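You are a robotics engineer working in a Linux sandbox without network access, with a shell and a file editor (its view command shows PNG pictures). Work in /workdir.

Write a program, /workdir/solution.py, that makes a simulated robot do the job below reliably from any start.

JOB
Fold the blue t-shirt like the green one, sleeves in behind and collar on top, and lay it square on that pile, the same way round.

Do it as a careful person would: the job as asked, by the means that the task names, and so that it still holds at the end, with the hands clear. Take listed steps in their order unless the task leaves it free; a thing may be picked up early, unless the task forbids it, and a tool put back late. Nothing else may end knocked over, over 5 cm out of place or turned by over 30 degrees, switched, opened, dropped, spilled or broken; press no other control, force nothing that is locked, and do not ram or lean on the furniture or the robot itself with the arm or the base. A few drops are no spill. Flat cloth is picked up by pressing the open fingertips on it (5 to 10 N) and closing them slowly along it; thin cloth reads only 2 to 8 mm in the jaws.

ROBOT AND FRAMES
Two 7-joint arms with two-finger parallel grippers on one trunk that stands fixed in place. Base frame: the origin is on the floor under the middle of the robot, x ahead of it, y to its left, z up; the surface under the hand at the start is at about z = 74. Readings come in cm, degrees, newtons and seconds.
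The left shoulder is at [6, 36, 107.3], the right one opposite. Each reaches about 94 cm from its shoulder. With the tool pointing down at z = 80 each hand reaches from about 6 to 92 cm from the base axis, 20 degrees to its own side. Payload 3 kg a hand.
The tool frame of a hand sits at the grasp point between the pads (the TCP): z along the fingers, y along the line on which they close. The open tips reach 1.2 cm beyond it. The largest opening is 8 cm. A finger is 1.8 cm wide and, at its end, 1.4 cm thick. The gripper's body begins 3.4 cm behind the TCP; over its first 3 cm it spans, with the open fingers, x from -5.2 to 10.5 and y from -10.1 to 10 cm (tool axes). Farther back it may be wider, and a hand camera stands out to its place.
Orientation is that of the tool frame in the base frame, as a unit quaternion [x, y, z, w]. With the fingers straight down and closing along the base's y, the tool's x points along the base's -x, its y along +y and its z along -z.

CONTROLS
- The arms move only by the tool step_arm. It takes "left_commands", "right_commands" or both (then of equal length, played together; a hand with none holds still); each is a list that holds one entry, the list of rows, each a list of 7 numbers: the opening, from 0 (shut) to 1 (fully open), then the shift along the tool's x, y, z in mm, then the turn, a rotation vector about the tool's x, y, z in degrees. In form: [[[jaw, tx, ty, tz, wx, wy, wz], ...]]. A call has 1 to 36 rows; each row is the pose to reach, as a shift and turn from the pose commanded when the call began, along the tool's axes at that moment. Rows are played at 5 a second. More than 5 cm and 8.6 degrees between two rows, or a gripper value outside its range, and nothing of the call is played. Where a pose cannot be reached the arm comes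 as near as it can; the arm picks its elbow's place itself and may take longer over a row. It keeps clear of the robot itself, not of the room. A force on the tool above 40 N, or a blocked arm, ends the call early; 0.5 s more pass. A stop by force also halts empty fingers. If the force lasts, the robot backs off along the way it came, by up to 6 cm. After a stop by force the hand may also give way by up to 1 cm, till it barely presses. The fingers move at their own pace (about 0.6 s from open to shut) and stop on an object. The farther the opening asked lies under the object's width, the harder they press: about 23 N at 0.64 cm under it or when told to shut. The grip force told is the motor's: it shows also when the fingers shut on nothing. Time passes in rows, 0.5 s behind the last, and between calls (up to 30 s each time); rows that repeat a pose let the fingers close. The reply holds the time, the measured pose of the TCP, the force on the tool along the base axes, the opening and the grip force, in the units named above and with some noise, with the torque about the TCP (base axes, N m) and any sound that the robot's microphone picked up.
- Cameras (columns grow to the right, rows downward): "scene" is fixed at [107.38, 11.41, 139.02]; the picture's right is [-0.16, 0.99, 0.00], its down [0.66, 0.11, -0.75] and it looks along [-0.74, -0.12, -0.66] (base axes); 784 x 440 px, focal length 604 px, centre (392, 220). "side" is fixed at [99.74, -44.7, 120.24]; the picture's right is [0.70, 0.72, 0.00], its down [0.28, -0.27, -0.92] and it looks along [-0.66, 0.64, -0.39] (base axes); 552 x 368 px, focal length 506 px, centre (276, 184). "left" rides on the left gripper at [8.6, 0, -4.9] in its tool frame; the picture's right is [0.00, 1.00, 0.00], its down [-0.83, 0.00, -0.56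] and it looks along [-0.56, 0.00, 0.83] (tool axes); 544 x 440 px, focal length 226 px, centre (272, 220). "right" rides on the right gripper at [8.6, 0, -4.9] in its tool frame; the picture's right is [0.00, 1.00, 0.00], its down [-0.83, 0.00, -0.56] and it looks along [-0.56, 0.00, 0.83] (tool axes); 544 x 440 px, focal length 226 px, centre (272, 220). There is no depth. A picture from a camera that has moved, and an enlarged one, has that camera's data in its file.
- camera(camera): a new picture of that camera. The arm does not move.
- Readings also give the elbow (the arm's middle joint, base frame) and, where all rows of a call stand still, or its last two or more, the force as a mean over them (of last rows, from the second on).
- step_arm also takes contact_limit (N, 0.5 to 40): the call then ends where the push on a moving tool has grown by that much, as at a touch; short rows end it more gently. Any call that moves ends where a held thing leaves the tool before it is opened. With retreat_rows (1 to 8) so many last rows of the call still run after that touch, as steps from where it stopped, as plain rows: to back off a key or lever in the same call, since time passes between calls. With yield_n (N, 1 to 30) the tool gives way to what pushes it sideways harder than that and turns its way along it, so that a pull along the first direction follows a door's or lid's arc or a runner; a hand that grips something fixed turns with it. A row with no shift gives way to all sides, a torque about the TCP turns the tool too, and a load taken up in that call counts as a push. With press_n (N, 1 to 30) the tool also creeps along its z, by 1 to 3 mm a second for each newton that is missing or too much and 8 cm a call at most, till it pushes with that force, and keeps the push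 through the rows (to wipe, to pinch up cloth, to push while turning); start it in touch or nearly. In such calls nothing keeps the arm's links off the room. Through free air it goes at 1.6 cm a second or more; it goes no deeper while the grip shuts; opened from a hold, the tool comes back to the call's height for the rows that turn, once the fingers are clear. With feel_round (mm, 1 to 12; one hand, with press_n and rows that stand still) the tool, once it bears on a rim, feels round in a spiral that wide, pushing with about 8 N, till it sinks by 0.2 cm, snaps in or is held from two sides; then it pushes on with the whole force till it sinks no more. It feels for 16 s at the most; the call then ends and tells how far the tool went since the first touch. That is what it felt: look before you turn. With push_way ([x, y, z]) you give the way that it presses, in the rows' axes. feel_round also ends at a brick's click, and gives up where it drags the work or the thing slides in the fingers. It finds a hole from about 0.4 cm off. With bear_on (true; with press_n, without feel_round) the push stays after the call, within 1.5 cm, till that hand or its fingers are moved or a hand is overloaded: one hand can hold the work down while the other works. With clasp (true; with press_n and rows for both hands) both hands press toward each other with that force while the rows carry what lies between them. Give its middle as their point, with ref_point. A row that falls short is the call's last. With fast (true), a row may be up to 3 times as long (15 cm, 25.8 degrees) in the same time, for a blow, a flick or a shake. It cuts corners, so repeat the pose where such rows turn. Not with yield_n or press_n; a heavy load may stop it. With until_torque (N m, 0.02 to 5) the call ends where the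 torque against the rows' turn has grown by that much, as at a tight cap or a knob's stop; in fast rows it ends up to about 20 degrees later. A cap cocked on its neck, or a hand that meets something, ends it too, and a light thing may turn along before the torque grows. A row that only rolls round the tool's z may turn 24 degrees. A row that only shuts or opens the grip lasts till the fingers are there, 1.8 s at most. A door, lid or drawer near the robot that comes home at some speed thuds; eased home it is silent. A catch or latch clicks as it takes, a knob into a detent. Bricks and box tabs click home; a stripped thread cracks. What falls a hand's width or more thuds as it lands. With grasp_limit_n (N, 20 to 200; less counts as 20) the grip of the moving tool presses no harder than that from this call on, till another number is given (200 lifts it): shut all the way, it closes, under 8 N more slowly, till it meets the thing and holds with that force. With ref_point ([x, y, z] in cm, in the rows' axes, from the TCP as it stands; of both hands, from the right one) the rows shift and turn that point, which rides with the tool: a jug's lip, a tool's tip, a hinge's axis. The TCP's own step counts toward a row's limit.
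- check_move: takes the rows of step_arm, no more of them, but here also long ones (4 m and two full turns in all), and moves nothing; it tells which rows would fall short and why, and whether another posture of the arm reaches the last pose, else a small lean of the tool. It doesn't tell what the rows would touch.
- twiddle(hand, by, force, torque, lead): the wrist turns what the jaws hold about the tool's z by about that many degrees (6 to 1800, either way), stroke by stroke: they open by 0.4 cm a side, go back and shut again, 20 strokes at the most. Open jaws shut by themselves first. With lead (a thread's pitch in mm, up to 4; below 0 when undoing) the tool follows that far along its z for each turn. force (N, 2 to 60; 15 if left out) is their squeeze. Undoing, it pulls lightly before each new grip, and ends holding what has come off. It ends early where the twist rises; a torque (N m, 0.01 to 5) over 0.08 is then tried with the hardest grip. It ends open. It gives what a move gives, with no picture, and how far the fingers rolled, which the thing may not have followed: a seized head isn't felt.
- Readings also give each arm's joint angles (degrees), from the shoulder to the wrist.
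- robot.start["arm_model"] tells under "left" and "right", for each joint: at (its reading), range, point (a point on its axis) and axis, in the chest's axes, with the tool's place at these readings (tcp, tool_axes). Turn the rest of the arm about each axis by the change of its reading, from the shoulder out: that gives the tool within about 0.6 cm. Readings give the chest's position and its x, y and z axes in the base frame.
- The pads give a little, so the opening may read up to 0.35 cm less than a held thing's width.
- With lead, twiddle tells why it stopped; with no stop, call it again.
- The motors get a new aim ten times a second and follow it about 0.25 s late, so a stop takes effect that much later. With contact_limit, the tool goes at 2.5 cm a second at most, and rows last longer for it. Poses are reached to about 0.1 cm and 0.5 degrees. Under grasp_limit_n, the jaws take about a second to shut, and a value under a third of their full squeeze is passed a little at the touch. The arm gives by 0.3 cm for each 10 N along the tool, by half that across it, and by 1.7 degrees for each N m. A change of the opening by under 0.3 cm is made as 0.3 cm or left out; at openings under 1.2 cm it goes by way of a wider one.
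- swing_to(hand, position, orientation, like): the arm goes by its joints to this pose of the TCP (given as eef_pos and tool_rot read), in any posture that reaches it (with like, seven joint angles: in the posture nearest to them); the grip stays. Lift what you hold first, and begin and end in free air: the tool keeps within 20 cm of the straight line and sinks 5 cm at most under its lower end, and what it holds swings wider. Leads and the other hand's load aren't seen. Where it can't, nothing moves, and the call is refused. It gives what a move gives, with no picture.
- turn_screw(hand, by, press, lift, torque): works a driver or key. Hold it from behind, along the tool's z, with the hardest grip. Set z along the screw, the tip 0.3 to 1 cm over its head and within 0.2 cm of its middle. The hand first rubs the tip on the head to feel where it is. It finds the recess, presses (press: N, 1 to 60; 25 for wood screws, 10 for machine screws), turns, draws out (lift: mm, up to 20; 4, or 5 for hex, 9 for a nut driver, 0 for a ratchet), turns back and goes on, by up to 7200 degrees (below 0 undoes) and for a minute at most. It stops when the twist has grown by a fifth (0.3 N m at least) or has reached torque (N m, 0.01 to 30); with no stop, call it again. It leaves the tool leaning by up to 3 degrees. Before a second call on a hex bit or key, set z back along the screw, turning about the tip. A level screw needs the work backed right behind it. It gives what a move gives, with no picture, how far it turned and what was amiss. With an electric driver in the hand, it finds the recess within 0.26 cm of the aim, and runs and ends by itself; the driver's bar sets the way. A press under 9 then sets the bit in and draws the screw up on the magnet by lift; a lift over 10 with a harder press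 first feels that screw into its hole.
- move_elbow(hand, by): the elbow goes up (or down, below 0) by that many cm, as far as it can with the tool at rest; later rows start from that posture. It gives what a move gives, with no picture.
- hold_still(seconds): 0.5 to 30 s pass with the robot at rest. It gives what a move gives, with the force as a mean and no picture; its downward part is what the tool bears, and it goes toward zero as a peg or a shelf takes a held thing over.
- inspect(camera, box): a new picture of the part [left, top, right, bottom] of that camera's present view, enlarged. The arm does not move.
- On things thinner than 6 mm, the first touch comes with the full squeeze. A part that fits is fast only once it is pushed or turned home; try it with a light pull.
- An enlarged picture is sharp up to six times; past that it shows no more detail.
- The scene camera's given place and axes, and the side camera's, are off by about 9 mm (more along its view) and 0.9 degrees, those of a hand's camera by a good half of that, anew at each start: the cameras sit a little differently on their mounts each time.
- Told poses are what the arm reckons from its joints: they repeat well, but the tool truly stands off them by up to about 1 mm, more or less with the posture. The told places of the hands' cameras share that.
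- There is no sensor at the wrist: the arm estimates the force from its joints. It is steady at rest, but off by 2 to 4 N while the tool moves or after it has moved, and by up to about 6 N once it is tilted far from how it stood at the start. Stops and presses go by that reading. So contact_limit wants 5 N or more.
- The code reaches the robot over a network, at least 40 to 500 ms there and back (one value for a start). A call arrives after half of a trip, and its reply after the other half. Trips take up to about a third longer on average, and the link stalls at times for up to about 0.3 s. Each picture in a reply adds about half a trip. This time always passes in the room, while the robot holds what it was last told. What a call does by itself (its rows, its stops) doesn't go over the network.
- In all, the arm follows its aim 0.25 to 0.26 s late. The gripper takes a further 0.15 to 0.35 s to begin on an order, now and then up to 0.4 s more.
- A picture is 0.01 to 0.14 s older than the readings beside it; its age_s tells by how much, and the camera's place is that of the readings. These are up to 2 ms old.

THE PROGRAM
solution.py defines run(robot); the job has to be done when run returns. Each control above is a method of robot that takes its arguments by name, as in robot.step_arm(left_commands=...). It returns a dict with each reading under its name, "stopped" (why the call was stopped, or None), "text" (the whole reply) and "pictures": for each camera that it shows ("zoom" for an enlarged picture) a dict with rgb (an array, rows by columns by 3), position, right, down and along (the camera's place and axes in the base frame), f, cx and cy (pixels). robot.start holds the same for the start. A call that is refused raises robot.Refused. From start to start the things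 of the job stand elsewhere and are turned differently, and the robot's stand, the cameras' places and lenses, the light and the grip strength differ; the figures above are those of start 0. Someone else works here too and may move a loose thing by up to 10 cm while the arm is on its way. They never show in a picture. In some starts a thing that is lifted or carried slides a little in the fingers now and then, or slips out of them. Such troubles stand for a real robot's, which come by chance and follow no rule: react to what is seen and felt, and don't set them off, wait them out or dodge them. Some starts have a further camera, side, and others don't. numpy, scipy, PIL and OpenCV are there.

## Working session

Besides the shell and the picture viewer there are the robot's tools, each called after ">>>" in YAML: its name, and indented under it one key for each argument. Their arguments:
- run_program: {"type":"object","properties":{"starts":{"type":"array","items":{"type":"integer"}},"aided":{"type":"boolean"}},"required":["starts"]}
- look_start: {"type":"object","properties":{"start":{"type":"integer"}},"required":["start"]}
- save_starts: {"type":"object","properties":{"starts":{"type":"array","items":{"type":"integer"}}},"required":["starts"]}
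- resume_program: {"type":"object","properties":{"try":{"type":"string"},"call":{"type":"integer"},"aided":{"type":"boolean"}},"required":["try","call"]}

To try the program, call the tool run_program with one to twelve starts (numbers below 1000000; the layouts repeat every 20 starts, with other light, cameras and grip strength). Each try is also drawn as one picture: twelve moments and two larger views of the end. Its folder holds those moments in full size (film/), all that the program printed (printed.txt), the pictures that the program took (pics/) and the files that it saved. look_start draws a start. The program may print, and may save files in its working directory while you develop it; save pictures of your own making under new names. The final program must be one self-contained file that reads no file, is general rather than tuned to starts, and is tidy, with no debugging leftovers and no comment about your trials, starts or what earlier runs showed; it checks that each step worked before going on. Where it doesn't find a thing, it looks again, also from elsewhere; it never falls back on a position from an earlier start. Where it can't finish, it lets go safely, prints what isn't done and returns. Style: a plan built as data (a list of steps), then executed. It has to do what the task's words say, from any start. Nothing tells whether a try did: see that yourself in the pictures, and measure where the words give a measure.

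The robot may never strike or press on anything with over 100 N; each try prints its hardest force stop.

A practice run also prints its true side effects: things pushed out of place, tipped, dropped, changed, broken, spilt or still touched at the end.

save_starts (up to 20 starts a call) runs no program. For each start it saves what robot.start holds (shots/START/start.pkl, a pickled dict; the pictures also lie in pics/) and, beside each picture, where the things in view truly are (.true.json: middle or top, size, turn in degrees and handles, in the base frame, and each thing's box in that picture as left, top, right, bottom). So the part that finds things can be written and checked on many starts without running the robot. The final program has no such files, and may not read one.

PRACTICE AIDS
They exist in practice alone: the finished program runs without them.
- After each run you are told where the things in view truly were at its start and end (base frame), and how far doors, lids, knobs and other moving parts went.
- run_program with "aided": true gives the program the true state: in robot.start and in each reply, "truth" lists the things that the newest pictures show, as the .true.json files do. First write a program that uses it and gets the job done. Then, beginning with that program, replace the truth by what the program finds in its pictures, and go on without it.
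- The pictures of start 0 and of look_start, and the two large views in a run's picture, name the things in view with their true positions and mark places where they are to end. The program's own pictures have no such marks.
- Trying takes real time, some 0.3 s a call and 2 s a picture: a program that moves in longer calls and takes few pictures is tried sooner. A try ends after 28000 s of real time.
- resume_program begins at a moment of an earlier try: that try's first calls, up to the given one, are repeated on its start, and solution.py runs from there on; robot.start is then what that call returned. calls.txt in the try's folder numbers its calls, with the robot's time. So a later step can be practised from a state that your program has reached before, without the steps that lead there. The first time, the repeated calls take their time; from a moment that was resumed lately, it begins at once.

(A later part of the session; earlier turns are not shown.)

```bash
cd /workdir; cat src/d_unfold.py
```

```text
# ---------------------------------------------------------------- the job

Grip = namedtuple("Grip", "place rot")


class Job:
    """What is known about the table, and the robot that works at it."""

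    def __init__(self, robot):
        self.rig = Rig(robot)
        self.edge = None  # x of the table's near edge
        self.pile = None  # where the pile is
        self.home = None  # where it belongs, while it stands elsewhere
        self.others = np.zeros(0, complex)  # places taken by other things
        self.body = None  # the hem of the spread shirt
        self.half = None  # the middle of the shirt folded in half

    @property
    def free_from(self):
        """The y at which the free stretch of table begins, left of the pile."""
        return outline_points(self.pile, PILE).imag.max()

    @property
    def middle(self):
        """The y round which the shirt is spread."""
        low = self.free_from + 26
        beside = self.others.imag[self.others.imag > low - 15]
        high = beside.min() - 26 if len(beside) else low + 100
        return np.clip(0, low, high) if low < high else (low + high) / 2

    def rest(self, hand):
        self.rig.swing(hand, radial(hand, complex(44, SIDE[hand] * 42), 106))

    def look(self, place, z=TABLE + 0.3, half=(22, 32)):
        """A plan of the table round a place, as the right hand sees it from above."""
        rig = self.rig
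        if not rig.holds("left") and (rig.point("left")[0] > 48 or rig.point("left")[1] < place.imag + 25):
            self.rest("left")
        rig.swing("right", way("right", place - 9, TABLE + 38, tool(0, -10), 1.0))
        corners = [at(place + complex(a * half[0], b * half[1]), z) for a in (-1, 1) for b in (-1, 1)]
        return Plan(rig.picture("right", corners), place, z, half)

    def locate_pile(self, near):
        for shift in (0, -12j, 12j):
            pile = find_pile(self.look(near + shift, PILE_TOP - 0.2, (24, 26)))
            if pile is not None:
                self.pile = pile
                return
        raise Failed("the green shirt is not to be seen")

    def locate_shirt(self):
        """A plan that shows the whole of the blue shirt."""
        place = complex(self.edge + 19, self.middle)
        for shift in (0, -20j, 15j, 0):
            plan = self.look(place + shift, half=(26, 40))
            if plan.area(plan.shirt) < 100:
                continue
            middle = plan.places[plan.shirt].imag.mean()
            if abs(middle - (place + shift).imag) < 14:
                return plan
            return self.look(complex(place.real, np.clip(middle, -45, 22)), half=(26, 40))
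        raise Failed("the blue shirt is not to be seen")

    def is_clear(self, point, rot):
        """Whether a hand in this pose keeps off the table, the pile and the other things."""
        body = hand_points(point, rot)
        for places, top in ((outline_points(self.pile, PILE), PILE_TOP + 0.3), (self.others, TABLE + 5.6)):
            low = body[body[:, 2] < top]
            if len(places) and len(low) and abs((low[:, 0] + 1j * low[:, 1])[:, None] - places).min() < 1.3:
                return False
        return body[:, 2].min() > TABLE - 0.5


def hand_points(point, rot):
    """Points on the underside of a hand: its body, its camera and its open fingertips."""
    grid = [(x, y, -3.4) for x in (-4, 0, 4) for y in np.arange(-10, 11, 2.5)]
    grid += [(x, y, -3.4) for x in (7, 10.5) for y in (-2, 2)] + [(0, y, 1.2) for y in (-3.5, 0, 3.5)]
    return point + rot.apply(grid)


def together(stages):
    return {hand: [stage[hand] for stage in stages] for hand in stages[0]}


def survey(job):
    """Set the cameras right and find the table's edge, the pile and whatever else stands there."""
    rig, plans = job.rig, {}
    for hand in HANDS:
        views = [rig.robot.start["pictures"][hand]]
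        for place in (complex(57, SIDE[hand] * 24), complex(62, SIDE[hand] * 34)):
            rig.swing(hand, way(hand, place, TABLE + 40, tool(0, -10), 1.0))
            views.append(rig.robot.camera(camera=hand)["pictures"][hand])
            error = mount_error(views)
            if error is not None:
                rig.mount[hand] = error
                break
        plans[hand] = Plan(rig.corrected(hand, views[-1]), complex(68, SIDE[hand] * 22), TABLE, (28, 42))
    job.edge = find_edge(plans["right"]) or find_edge(plans["left"])
    if job.edge is None:
        raise Failed("no table edge runs across in front of the robot")
    job.others = find_others(plans["left"], job.edge)
    job.pile = find_pile(Plan(plans["right"].picture, 68 - 25j, PILE_TOP - 0.2, (28, 42)))
    if job.pile is None:
        job.locate_pile(68 - 35j)


# ---------------------------------------------------------------- pinching

def grips(job, plan, hand, miss, spins, surface=TABLE):
    """Ways to pinch the shirt with both fingertips on it, best first; miss rates places, spins maps spin to cost."""
    depth = plan.depth_in(plan.shirt & (plan.places.real > job.edge + 0.3))
    places = plan.places[::3, ::3][depth[::3, ::3] > 0.8]
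    misses, found = miss(places), []
    for spin, spin_cost in spins.items():
        support = np.min([plan.sample(depth, places + 2.8j * side * cis(spin)) for side in (1, -1)], 0)
        costs = misses + spin_cost + 3 * np.clip(1.2 - support, 0, None)
        for index in np.argsort(costs)[:400:2]:
            point = at(places[index], surface + TOUCH)
            rots = (tool(spin, lean) for lean in (0, 10, 20))
            rot = next((rot for rot in rots if spare_reach(hand, point, rot) > 1), None)
            if rot is not None and job.is_clear(point, rot):
                found.append((costs[index], Grip(places[index], rot)))
                break
    if not found:
        raise Failed(f"the {hand} hand finds no place to pinch")
    return sorted(found, key=lambda option: option[0])


def spins_round(hand, place, wanted=None):
    """Spins that the wrist allows at a place, each with a cost for how far it is from the one wanted."""
    away = bearing(hand, place)
    spins = away - SIDE[hand] * np.arange(-60, 121, 15)
    return {spin: abs(spin - (away if wanted is None else wanted)) / (200 if wanted is None else 45) for spin in spins}


def take(job, spots, surface=TABLE, least=0.08, opening=0.55, hover=0.3):
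    """Pinch and lift a little; a hand that caught less cloth than the least width tries again."""
    rig, open_spots = job.rig, dict(spots)
    for attempt in range(3):
        rig.pinch(open_spots, surface, opening + 0.07 * attempt, 7.5 + attempt, hover)
        rig.move({hand: [Way(at(spot.place, surface + 5.5))] for hand, spot in open_spots.items()},
                 step=2.5, may_stop=True)
        enough = least if attempt < 2 else 0.6 * least
        open_spots = {hand: spot for hand, spot in spots.items() if rig.width(hand) < enough}
        if not open_spots:
            return
        release(rig, open_spots if attempt < 2 else spots, surface + 2.5)
    raise Failed("the fingers did not catch the cloth")


def release(rig, hands, z=None, jaw=0.5):
    """Let go, at the height z if one is given, and lift the hands off."""
    ways = {}
    for hand in hands:
        point = rig.point(hand) if z is None else at(flat(rig.point(hand)), z)
        ways[hand] = [Way(point), Way(jaw=jaw), Way(point + 10 * UP, within_reach(hand, point + 10 * UP, rig.aim[hand][1]))]
    rig.move(ways, step=3)


def approach(job, spots):
    """Bring the hands over their spots, the right one first, since it is the one that looks."""
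    for hand in sorted(spots, reverse=True):
        job.rig.swing(hand, way(hand, spots[hand].place, TABLE + 20, spots[hand].rot))


# ---------------------------------------------------------------- spreading

def take_tip(job, plan, hand, tip):
    grip = grips(job, plan, hand, lambda places: abs(places - tip), spins_round(hand, tip))[0][1]
    if hand == "left":
        job.rest("right")
    approach(job, {hand: grip})
    take(job, {hand: grip}, hover=1.0)


def farthest(job, plan, origin):
    places = plan.places[plan.shirt & (plan.places.real > job.edge - 1)]
    return places[abs(places - origin).argmax()]


def lay_in_line(job, hand):
    """Let the shirt hang from one hand and lay it along the table, the held end toward that hand's side."""
    rig, x, start = job.rig, job.edge + 14, max(job.free_from + 3, -19)
    start, end = (start, start + 55) if hand == "left" else (start + 35, start + 5)
    here, rot = flat(rig.point(hand)), rig.aim[hand][1]
    rig.move({hand: [way(hand, here, max(TABLE + 22, rig.point(hand)[2]), rot),
                     radial(hand, complex(x, start), TABLE + 56, 45), Way(), Way()]})
    rig.require_hold(hand)
    rig.move({hand: [radial(hand, complex(x, end - 5 * SIDE[hand]), TABLE + 6), radial(hand, complex(x, end), TABLE + 5)]})
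    rig.require_hold(hand)


def lay_out(job, span, depth):
    """Stretch the shirt between the hands, lower it in front of the table and draw it up over the edge."""
    rig = job.rig

    def line(x, z, lean):
        return {hand: radial(hand, complex(job.edge + x, job.middle + SIDE[hand] * span / 2), z, lean)
                for hand in HANDS}

    rig.move(together([line(10, TABLE + 44, 30)]))
    rig.require_hold(*HANDS)
    rig.move(together([line(-5, TABLE + 40, 25), line(-7, TABLE + 9, 10), line(depth, TABLE + 7, 10)]))
    rig.require_hold(*HANDS)
    low = all(job.is_clear(rig.point(hand) - 3.5 * UP, rig.aim[hand][1]) for hand in HANDS)
    release(rig, HANDS, TABLE + 3.5 if low else None, 0.6)


def draw_out(job):
    """Lay the shirt in a line by one end after the other until two opposite corners are the ends; lay it out by these."""
    rig, plan = job.rig, job.locate_shirt()
    tip = farthest(job, plan, plan.places[plan.shirt].mean())
    for enough in (43, 42, 40, 36):
        take_tip(job, plan, "left", tip)
        lay_in_line(job, "left")
        held = flat(rig.point("left"))
        plan = job.look(held - 36j, half=(22, 32))
        tip = farthest(job, plan, held)
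        log("LINE", abs(tip - held))
        if abs(tip - held) > enough:
            take_tip(job, plan, "right", tip)
            lay_out(job, abs(flat(rig.point("right")) - held), 31)
            return
        release(rig, ["left"])
    raise Failed("the shirt stays tangled")


def take_upper_corners(job, plan, lay):
    """Pinch both shoulders or sleeves; returns the width of cloth between the hands."""
    places, corners = plan.places[plan.depth_in(plan.shirt) > 2][::5], {}

    def miss(places, side):
        crowding = np.clip(24 - abs(places - corners[-side]), 0, None) if -side in corners else 0
        return upper_corner_misses(lay, places, side) + crowding

    for side in sorted((1, -1), key=lambda side: -np.count_nonzero(miss(places, side) < 3)):
        corners[side] = places[miss(places, side).argmin()]
    sides = dict(zip(HANDS, sorted(corners, key=lambda side: -corners[side].imag)))
    slant = wrap(heading(corners[sides["left"]] - corners[sides["right"]]) - 90)
    options = {}
    for hand, side in sides.items():
        spins = spins_round(hand, corners[side], np.clip(slant - 12 * SIDE[hand], -60, 60))
        options[hand] = grips(job, plan, hand, lambda places, side=side: miss(places, side), spins)
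    pairs = sorted(((a + b, left, right) for a, left in options["left"] for b, right in options["right"]),
                   key=lambda pair: pair[0])
    for cost, *pair in pairs:
        bodies = [hand_points(at(grip.place, 0), grip.rot) for grip in pair]
        if np.linalg.norm(bodies[0][:, None] - bodies[1], axis=2).min() > 5 and abs(pair[0].place - pair[1].place) > 20:
            break
    else:
        raise Failed("the upper corners lie too close together")
    log("CORNERS", cost, pair[0].place, pair[1].place, [np.round(lay.layers(np.array([g.place])),1).ravel() for g in pair])
    draw(plan, lay, cost, f"fit{_n[0]:03d}.png", [g.place for g in pair])
    if cost > 17:
        raise Failed("an upper corner is covered")
    spots = dict(zip(HANDS, pair))
    caught = [[point for point in np.ravel(lay.layers(np.array([grip.place]))) if off_shirt(np.array([point])) < 0.6]
              for grip in pair]
    approach(job, spots)
    take(job, spots)
    return min(abs(a - b) for a in caught[0] for b in caught[1])


def change_hands(job):
    """Put the two held corners down one behind the other and take each with the other hand."""
    rig, y = job.rig, max(job.free_from + 15, -6)
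    far, near = complex(job.edge + 27, y), complex(job.edge + 5, y)

    def stage(left, right, z, spin):
        return {"left": way("left", left, z, tool(spin, 10)), "right": way("right", right, z, tool(0, 30))}

    rig.move(together([stage(near + 12 + 40j, near + 5 + 12j, TABLE + 42, -20),
                       stage(near + 16 + 27j, near + 2 + 8j, TABLE + 22, -50), stage(far, near, TABLE + 5, -90)]))
    rig.require_hold(*HANDS)
    release(rig, HANDS, TABLE + 4)
    plan = job.look((far + near) / 2 + 4j)
    spots = {"left": grips(job, plan, "left", lambda places: abs(places - near), {0: 0})[0][1],
             "right": grips(job, plan, "right", lambda places: abs(places - far), {180: 0})[0][1]}
    spots["left"] = Grip(spots["left"].place, tool(0, 20))
    approach_in_line(job, spots)
    take(job, spots, hover=0.8)
    rig.move({"left": [radial("left", near + 2 + 8j, TABLE + 22, 20)], "right": [way("right", far - 8 - 16j, TABLE + 22, tool(90))]})


def approach_in_line(job, spots):
    """Bring the right hand over the far one of two spots and the left hand behind the near one."""
    rig = job.rig
    rig.swing("right", Way(at(complex(70, -25), TABLE + 26), tool(170)))
    rig.swing("left", way("left", spots["left"].place - 9 + 12j, TABLE + 26, spots["left"].rot))
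    rig.move({"right": [way("right", spots["right"].place, TABLE + 14, spots["right"].rot)]})


def spread(job):
    """Lay the shirt out by its upper corners until its body is flat and its print is up."""
    for _ in range(5):
        plan = job.locate_shirt()
        lay, miss = fit_lay(plan, job.edge)
        job.body = find_body(plan, lay, job.edge)
        log("LAY", lay, miss, job.body, plan.area(plan.print), plan.area(plan.shirt)); draw(plan, lay, miss, f"fit{_n[0]:03d}.png")
        face_up = plan.area(plan.print) > 1.5
        if job.body is not None and face_up:
            return
        if miss > 1.1:
            raise Failed("the shirt does not lie flat enough to tell its corners")
        span = take_upper_corners(job, plan, lay)
        if abs(lay.frame.turn) < 30 and not face_up:
            change_hands(job)
            span -= 3
        lay_out(job, span, min(33, 86 - job.edge))
    raise Failed("the shirt does not come to lie flat")
```

```bash
cd /workdir; cat src/f_fold.py dev/hook.py; cat tmp/v.py
```

```text
# ---------------------------------------------------------------- folding

HALF = 22.0  # from the hem to the cross fold
TUCK = 7.8  # from the shirt's middle to the line at which a side is turned under


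def arc(start, length, bend, share=1.0):
    """Where a pile comes to that is pushed to its left along an arc."""
    turns = start.turn + 90 + bend * share * np.linspace(0.05, 0.95, 10)
    return Frame(start.centre + length * share * cis(turns).mean(), start.turn + bend * share)


def tuck_ways(frame, across, z, lean=30, jaw=None):
    """Poses of both hands on a line along a folded shirt: the left hand near, the right one far."""
    return {"left": way("left", world(frame, complex(-9.5, across)), z, tool(frame.turn, lean), jaw),
            "right": way("right", world(frame, complex(7.0, across)), z, tool(frame.turn + 180), jaw)}


def working_place(pile):
    """The shortest push, as length and bend, after which both hands reach across the pile."""
    for length in np.arange(0, 40.0):
        bend = np.clip(-3 - pile.turn, -2.2 * length, 2.2 * length)
        frame = arc(pile, length, bend)
        corner = at(world(frame, complex(-9.5, -TUCK)), PILE_TOP + 3)
        if spare_reach("left", corner, tool(frame.turn, 30)) > 0:
            break
    return length, bend


def fold_in_half(job):
    """Lift the spread shirt by its middle and lay it down collar up, the lower half beneath."""
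    rig, body = job.rig, job.body
    park = Frame(complex(job.edge + 3, arc(job.pile, *working_place(job.pile)).centre.imag + 31), 0)

    def line(frame, along, z):
        return {hand: way(hand, world(frame, complex(along, 13.4 * SIDE[hand])), z,
                          tool(frame.turn - 90 * SIDE[hand], 10)) for hand in HANDS}

    spots = {hand: Grip(flat(pose.point), pose.rot) for hand, pose in line(body, HALF, TABLE + TOUCH).items()}
    approach(job, spots)
    take(job, spots, least=0.22)
    rig.move(together([line(body, HALF, TABLE + 30)] + [line(park, 20, TABLE + 28)] * 3), step=3)
    rig.require_hold(*HANDS)
    rig.move(together([line(park, 20, TABLE + 22), line(park, 2, TABLE + 3.5), line(park, 0, TABLE + 2.5)]), step=2.5)
    release(rig, HANDS, jaw=0.4)
    job.half = Frame(world(park, 11), 0)
    locate_half(job)


def locate_half(job):
    fold = find_half(job.look(job.half.centre, TABLE + 0.7, (18, 30)))
    log("HALF", fold)
    if fold is None:
        raise Failed("the shirt is not folded in half neatly")
    job.half = Frame(world(fold, PILE.real / 2 + 0.4), fold.turn)


def push_pile(job, length, bend):
    """Slide the pile along an arc with the open fingertips of the right hand against its side."""
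    rig, start, side = job.rig, job.pile, np.sign(length)
    lean = 20 if side > 0 else 28
    touch = PILE.imag / 2 + 0.9 * np.cos(np.radians(lean)) + 1.2 * np.sin(np.radians(lean))

    def pose(share, gap, z):
        frame = arc(start, length, bend, share)
        return Way(at(world(frame, -1j * side * (touch + gap)), z),
                   tool(frame.turn + 90, lean, frame.turn + 90 * side), 1.0)

    low = TABLE + 1.7
    rig.swing("right", pose(0, 3.5, TABLE + 18))
    rig.move({"right": [pose(0, 3.5, TABLE + 9)]})
    rig.move({"right": [pose(0, 3.5, low)]}, step=1.2)
    rig.move({"right": [pose(share, 0, low) for share in np.linspace(0, 1, 5)]}, step=1.5)
    rig.move({"right": [pose(1, 3, low + 0.5), pose(1, 4, TABLE + 18)]})
    job.pile = arc(start, length, bend)


def fetch_pile(job):
    """Bring the pile to where both hands reach over it."""
    for _ in range(3):
        job.locate_pile(job.pile.centre)
        length, bend = working_place(job.pile)
        log("FETCH", job.pile, length, bend)
        if length < 3:
            return
        job.home = job.home or job.pile
        push_pile(job, length, bend)
    raise Failed("the pile does not come within reach")


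def lay_on_pile(job):
    """Lift the shirt by its right side and lay it on the pile to and fro, so that both sides end beneath it."""
    locate_half(job)
    rig, pile, shirt = job.rig, job.pile, job.half
    spots = {hand: Grip(flat(pose.point), pose.rot) for hand, pose in tuck_ways(shirt, -TUCK, TABLE + TOUCH, 25).items()}
    approach_in_line(job, spots)
    take(job, spots, least=0.52, opening=0.6)

    def over(across, height, lean):
        return tuck_ways(pile, across, PILE_TOP + height, lean)

    for high, low in ((35, 30), (45, 30), (45, 40), (55, 40), (65, 45)):
        carry = [tuck_ways(shirt, -TUCK + 3, TABLE + 22, low), tuck_ways(shirt, -TUCK, PILE_TOP + 35, high),
                 over(-5, 35, high)]
        lay = [over(-5, 31, high), over(12, 17, low), over(2, 12, low), over(-5.2, 5.5, low), over(-7.2, 3.8, low)]
        if rig.can_follow(together(carry + lay)):
            break
    rig.move(together(carry + carry[-1:] * 3), step=3)
    rig.require_hold(*HANDS)
    rig.move(together(lay), step=2)
    release(rig, HANDS, jaw=0.4)
    rig.move({"left": [way("left", world(pile, -22 + 20j), TABLE + 26, tool(pile.turn, 25))]})


def return_pile(job):
    """Slide the pile back to where it stood."""
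    def miss(push):
        end = arc(job.pile, *push)
        return abs(end.centre - job.home.centre) ** 2 + (wrap(end.turn - job.home.turn) / 6) ** 2

    if job.home is not None:
        length, bend = optimize.minimize(miss, [0, 0], method="Powell").x
        if abs(length) > 1.5:
            push_pile(job, length, np.clip(bend, -3 * abs(length), 3 * abs(length)))
        job.home = None


def check_shirt(job):
    job.look(job.pile.centre, PILE_TOP + 2, (20, 22)); shot(job, "right", "laid")


def let_go(job):
    """Lay down on the table whatever the hands hold, and lift them clear."""
    rig = job.rig
    keeper = next((hand for hand in HANDS if rig.holds(hand)), None)
    for hand in HANDS:
        if hand != keeper:
            point = rig.point(hand)
            rig.move({hand: [Way(jaw=0.6), way(hand, flat(point) + 8j * SIDE[hand], max(point[2], TABLE + 22), rig.aim[hand][1])]}, may_stop=True)
            job.rest(hand)
    if keeper is not None:
        lay_in_line(job, keeper)
        release(rig, [keeper])
        job.rest(keeper)


Step = namedtuple("Step", "name action back_to")

STEPS = [
    Step("look over the table", survey, None),
    Step("draw the shirt out by two opposite corners", draw_out, draw_out),
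    Step("spread it with the print up", spread, draw_out),
    Step("fold it in half", fold_in_half, spread),
    Step("bring the pile within reach of both hands", fetch_pile, fetch_pile),
    Step("lay the shirt on the pile with the sleeves behind", lay_on_pile, None),
    Step("check the fold", check_shirt, None),
    Step("put the pile back", return_pile, None),
    Step("check the fold", check_shirt, None),
]
SETBACKS = 3


def run(robot):
    job, index, setbacks = Job(robot), 0, 0
    while index < len(STEPS):
        step = STEPS[index]
        try:
            log("STEP", step.name)
            step.action(job)
            index += 1
        except Failed as failure:
            log("FAILED", step.name, failure); shot(job, "scene", f"fail{setbacks}")
            setbacks += 1
            try:
                let_go(job)
            except Failed as second:
                log("LET GO FAILED", second)
            if step.back_to is None or setbacks > SETBACKS:
                print(f"Not done: {step.name} ({failure}).")
                return
            index = [other.action for other in STEPS].index(step.back_to)

# ---- development hooks
import builtins, pickle, time, traceback, sys
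_f=open('log.txt','w'); _t0=time.time(); _n=[0]; _calls=[0]
def log(*a): builtins.print(f'[{time.time()-_t0:5.0f}]',*a,file=_f,flush=True)
np.set_printoptions(precision=1,suppress=True)
def _who():
    f=sys._getframe(2); names=[]
    while f is not None and len(names)<3:
        n=f.f_code.co_name
        if n not in ('play','move','call','_call','_picture','_tip','picture','<lambda>'): names.append(n)
        f=f.f_back
    return '<'.join(names)
_ocall=Rig.call
LIMIT=3600
def _call(self,name,**a):
    if time.time()-_t0>LIMIT: raise RuntimeError("wall limit")
    try: _ocall(self,name,**a)
    except Failed as e: log('REFUSED',_who(),e); raise
    L=self.state
    log(f"{L['clock']:.0f}s",name[:5],_who(),*[f"{h[0]}:{np.round(L[h+'_eef_pos'],1).tolist()}F{np.round(L[h+'_force']).astype(int).tolist()}w{L[h+'_gripper_width']:.2f}q{np.round(L[h+'_joint angles']).astype(int).tolist()}".replace(' ','') for h in HANDS if h+'_commands' in a or a.get('hand')==h], L['stopped'] or '', *[l[:160] for l in L['text'].split('\n') if ':' not in l[:45] and 'joints allow' not in l])
Rig.call=_call
_ocorr=Rig.corrected
def _picture(self,hand,picture):
    p=_ocorr(self,hand,picture); _n[0]+=1; name=f'p{_n[0]:03d}'
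    pickle.dump(p,open(name+'.pkl','wb')); log('PIC',name,_who())
    return p
Rig.corrected=_picture
_oplan=Plan.__init__
def _plan(self,*a,**k):
    _oplan(self,*a,**k); cv2.imwrite(f'plan{_n[0]:03d}.png',self.rgb[:,:,::-1]); log('PLAN',_n[0],a[1:],k)
Plan.__init__=_plan
def draw(plan,lay,miss,name,extra=()):
    im=np.ascontiguousarray(plan.rgb[:,:,::-1])
    def px(p): q=(plan.corner-p)/plan.CELL; return (int(q.imag),int(q.real))
    pts=np.concatenate([np.linspace(a,b,30) for a,b in zip(CUT,np.roll(CUT,-1))])
    for m,p in zip(pts,lay.place(pts)):
        fl=local(lay.crease,world(lay.frame,m)).real>0
        cv2.circle(im,px(p),0,(0,0,255) if fl else (0,255,255),-1)
    for p in extra: cv2.circle(im,px(p),4,(0,255,0),1)
    cv2.putText(im,f'{miss:.2f} {lay.frame.turn:.0f}',(5,30),0,0.5,(255,255,255))
    cv2.imwrite(name,im)
np.set_printoptions(legacy='1.25')
_ogrips=grips
def grips(job,plan,hand,*a,**k):
    r=_ogrips(job,plan,hand,*a,**k); c,g=r[0]
    im=cv2.imread(f'plan{_n[0]:03d}.png'); d=flat(g.rot.apply([0,1,0]))
    def px(p): q=(plan.corner-p)/plan.CELL; return (int(q.imag),int(q.real))
    cv2.line(im,px(g.place-2.8*d),px(g.place+2.8*d),(0,0,255),2); cv2.imwrite(f'plan{_n[0]:03d}.png',im)
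    log('GRIP',hand,round(c,1),np.round(g.place,1),round(heading(d)-90)); return r
def shot(job,cam,name):
    try: r=job.rig.robot.camera(camera=cam)
    except Exception: return
    cv2.imwrite(name+'.png',r['pictures'][cam]['rgb'][:,:,::-1])
    for t in r.get('truth') or []:
      if 't-shirt' in t['name']:
        log('TRUTH',name,t['name'],t['centre'],t.get('yaw'),t.get('own_corners'),t.get('neck'),t.get('lies_open'))

_orun=run
def run(robot):
    try: _orun(robot)
    except Exception: log(traceback.format_exc())
import sys,cv2,numpy as np
# v.py ncol scale files...
n=int(sys.argv[1]); sc=float(sys.argv[2]); ims=[]
for f in sys.argv[3:]:
    a=cv2.imread(f)
    if a is None: print('missing',f); continue
    a=cv2.resize(a,None,fx=sc,fy=sc,interpolation=cv2.INTER_CUBIC if sc>1 else cv2.INTER_AREA)
    cv2.putText(a,'/'.join(f.split('/')[-2:]),(3,14),0,0.45,(0,255,255),1); ims.append(a)
H=max(a.shape[0] for a in ims); W=max(a.shape[1] for a in ims)
m=np.zeros((H*((len(ims)+n-1)//n),W*n,3),np.uint8)
for i,a in enumerate(ims): m[i//n*H:i//n*H+a.shape[0],i%n*W:i%n*W+a.shape[1]]=a
cv2.imwrite('/workdir/tmp/v.jpg',m,[1,88]); print(m.shape)
```

```bash
cd /workdir; ls runs/031_start0 runs/031_start5; python tmp/v.py 4 1 runs/031_start0/fit*.png runs/031_start2/fit*.png
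```

```text
runs/031_start0:
calls.txt
fail0.png
fail1.png
film
film.png
fit006.png
fit007.png
fit009.png
fit011.png
log.txt
p001.pkl
p002.pkl
p003.pkl
p004.pkl
p005.pkl
p006.pkl
p007.pkl
p008.pkl
p009.pkl
p010.pkl
p011.pkl
p012.pkl
p013.pkl
p014.pkl
pics
plan001.png
plan002.png
plan003.png
plan004.png
plan005.png
plan006.png
plan007.png
plan008.png
plan009.png
plan010.png
plan011.png
plan012.png
plan013.png
plan014.png
printed.txt
solution.py

runs/031_start5:
calls.txt
film
film.png
fit008.png
fit009.png
laid.png
log.txt
p001.pkl
p002.pkl
p003.pkl
p004.pkl
p005.pkl
p006.pkl
p007.pkl
p008.pkl
p009.pkl
p010.pkl
p011.pkl
p012.pkl
p013.pkl
p014.pkl
pics
plan001.png
plan002.png
plan003.png
plan004.png
plan005.png
plan006.png
plan007.png
plan008.png
plan009.png
plan010.png
plan011.png
plan012.png
plan013.png
plan014.png
printed.txt
solution.py
(780, 1600, 3)
```

View /workdir/tmp/v.jpg

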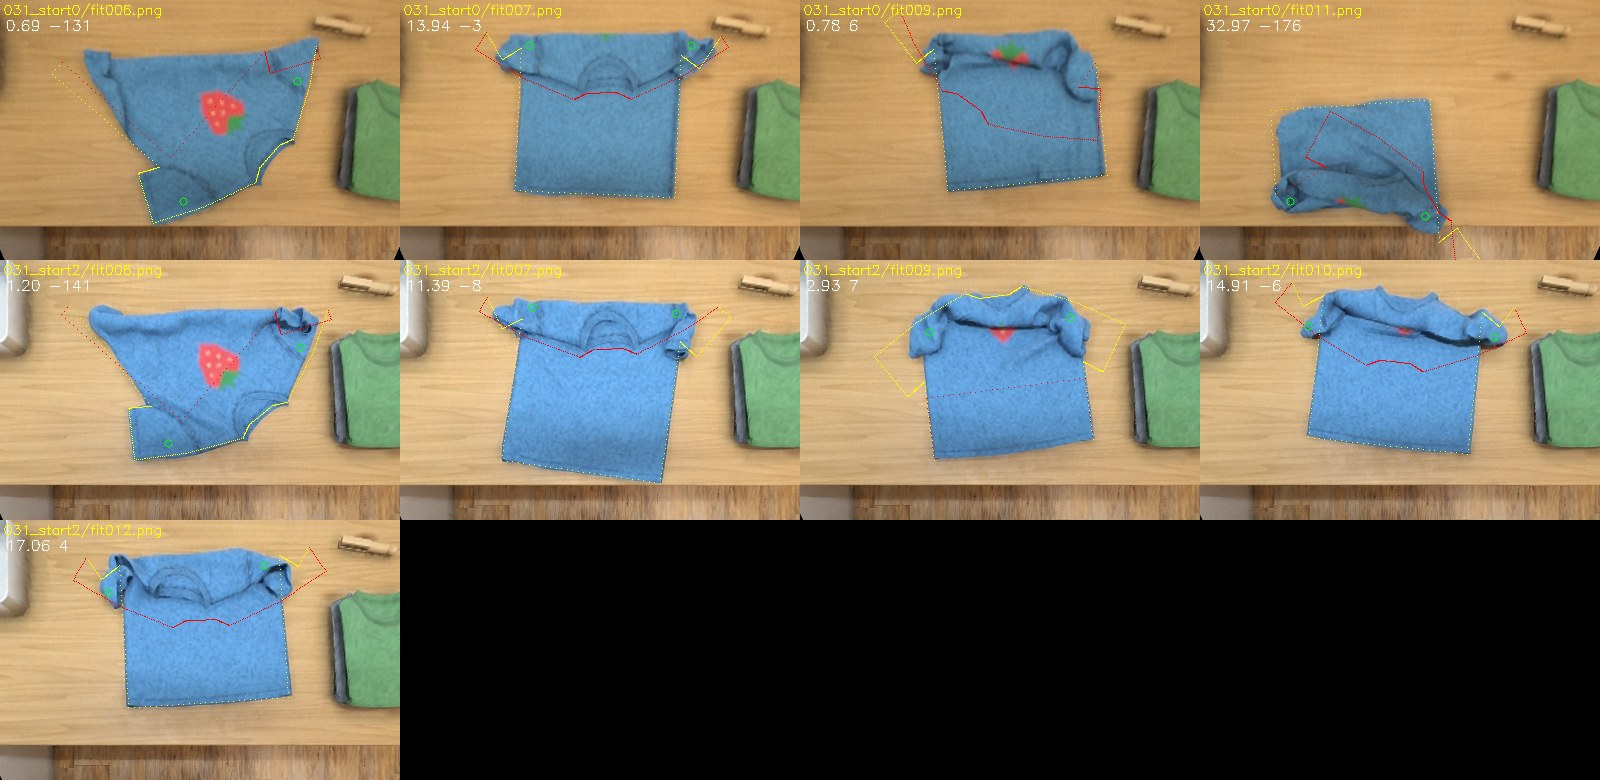

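```bash
cd /workdir; python tmp/v.py 5 0.9 runs/031_start3/fit*.png runs/031_start4/fit*.png runs/031_start5/fit*.png runs/031_start6/fit*.png runs/031_start9/fit*.png runs/031_start12/fit*.png; cp tmp/v.jpg tmp/v1.jpg;  python tmp/v.py 5 0.9 runs/031_start1/fit*.png runs/031_start10/fit*.png runs/031_start16/fit*.png runs/031_start19/fit*.png; cp tmp/v.jpg tmp/v2.jpg; python tmp/v.py 4 1.5 runs/031_start5/plan01[0-4].png runs/031_start12/plan01[0-9].png
```

```text
(1170, 1800, 3)
(702, 1800, 3)
(1080, 1800, 3)
```

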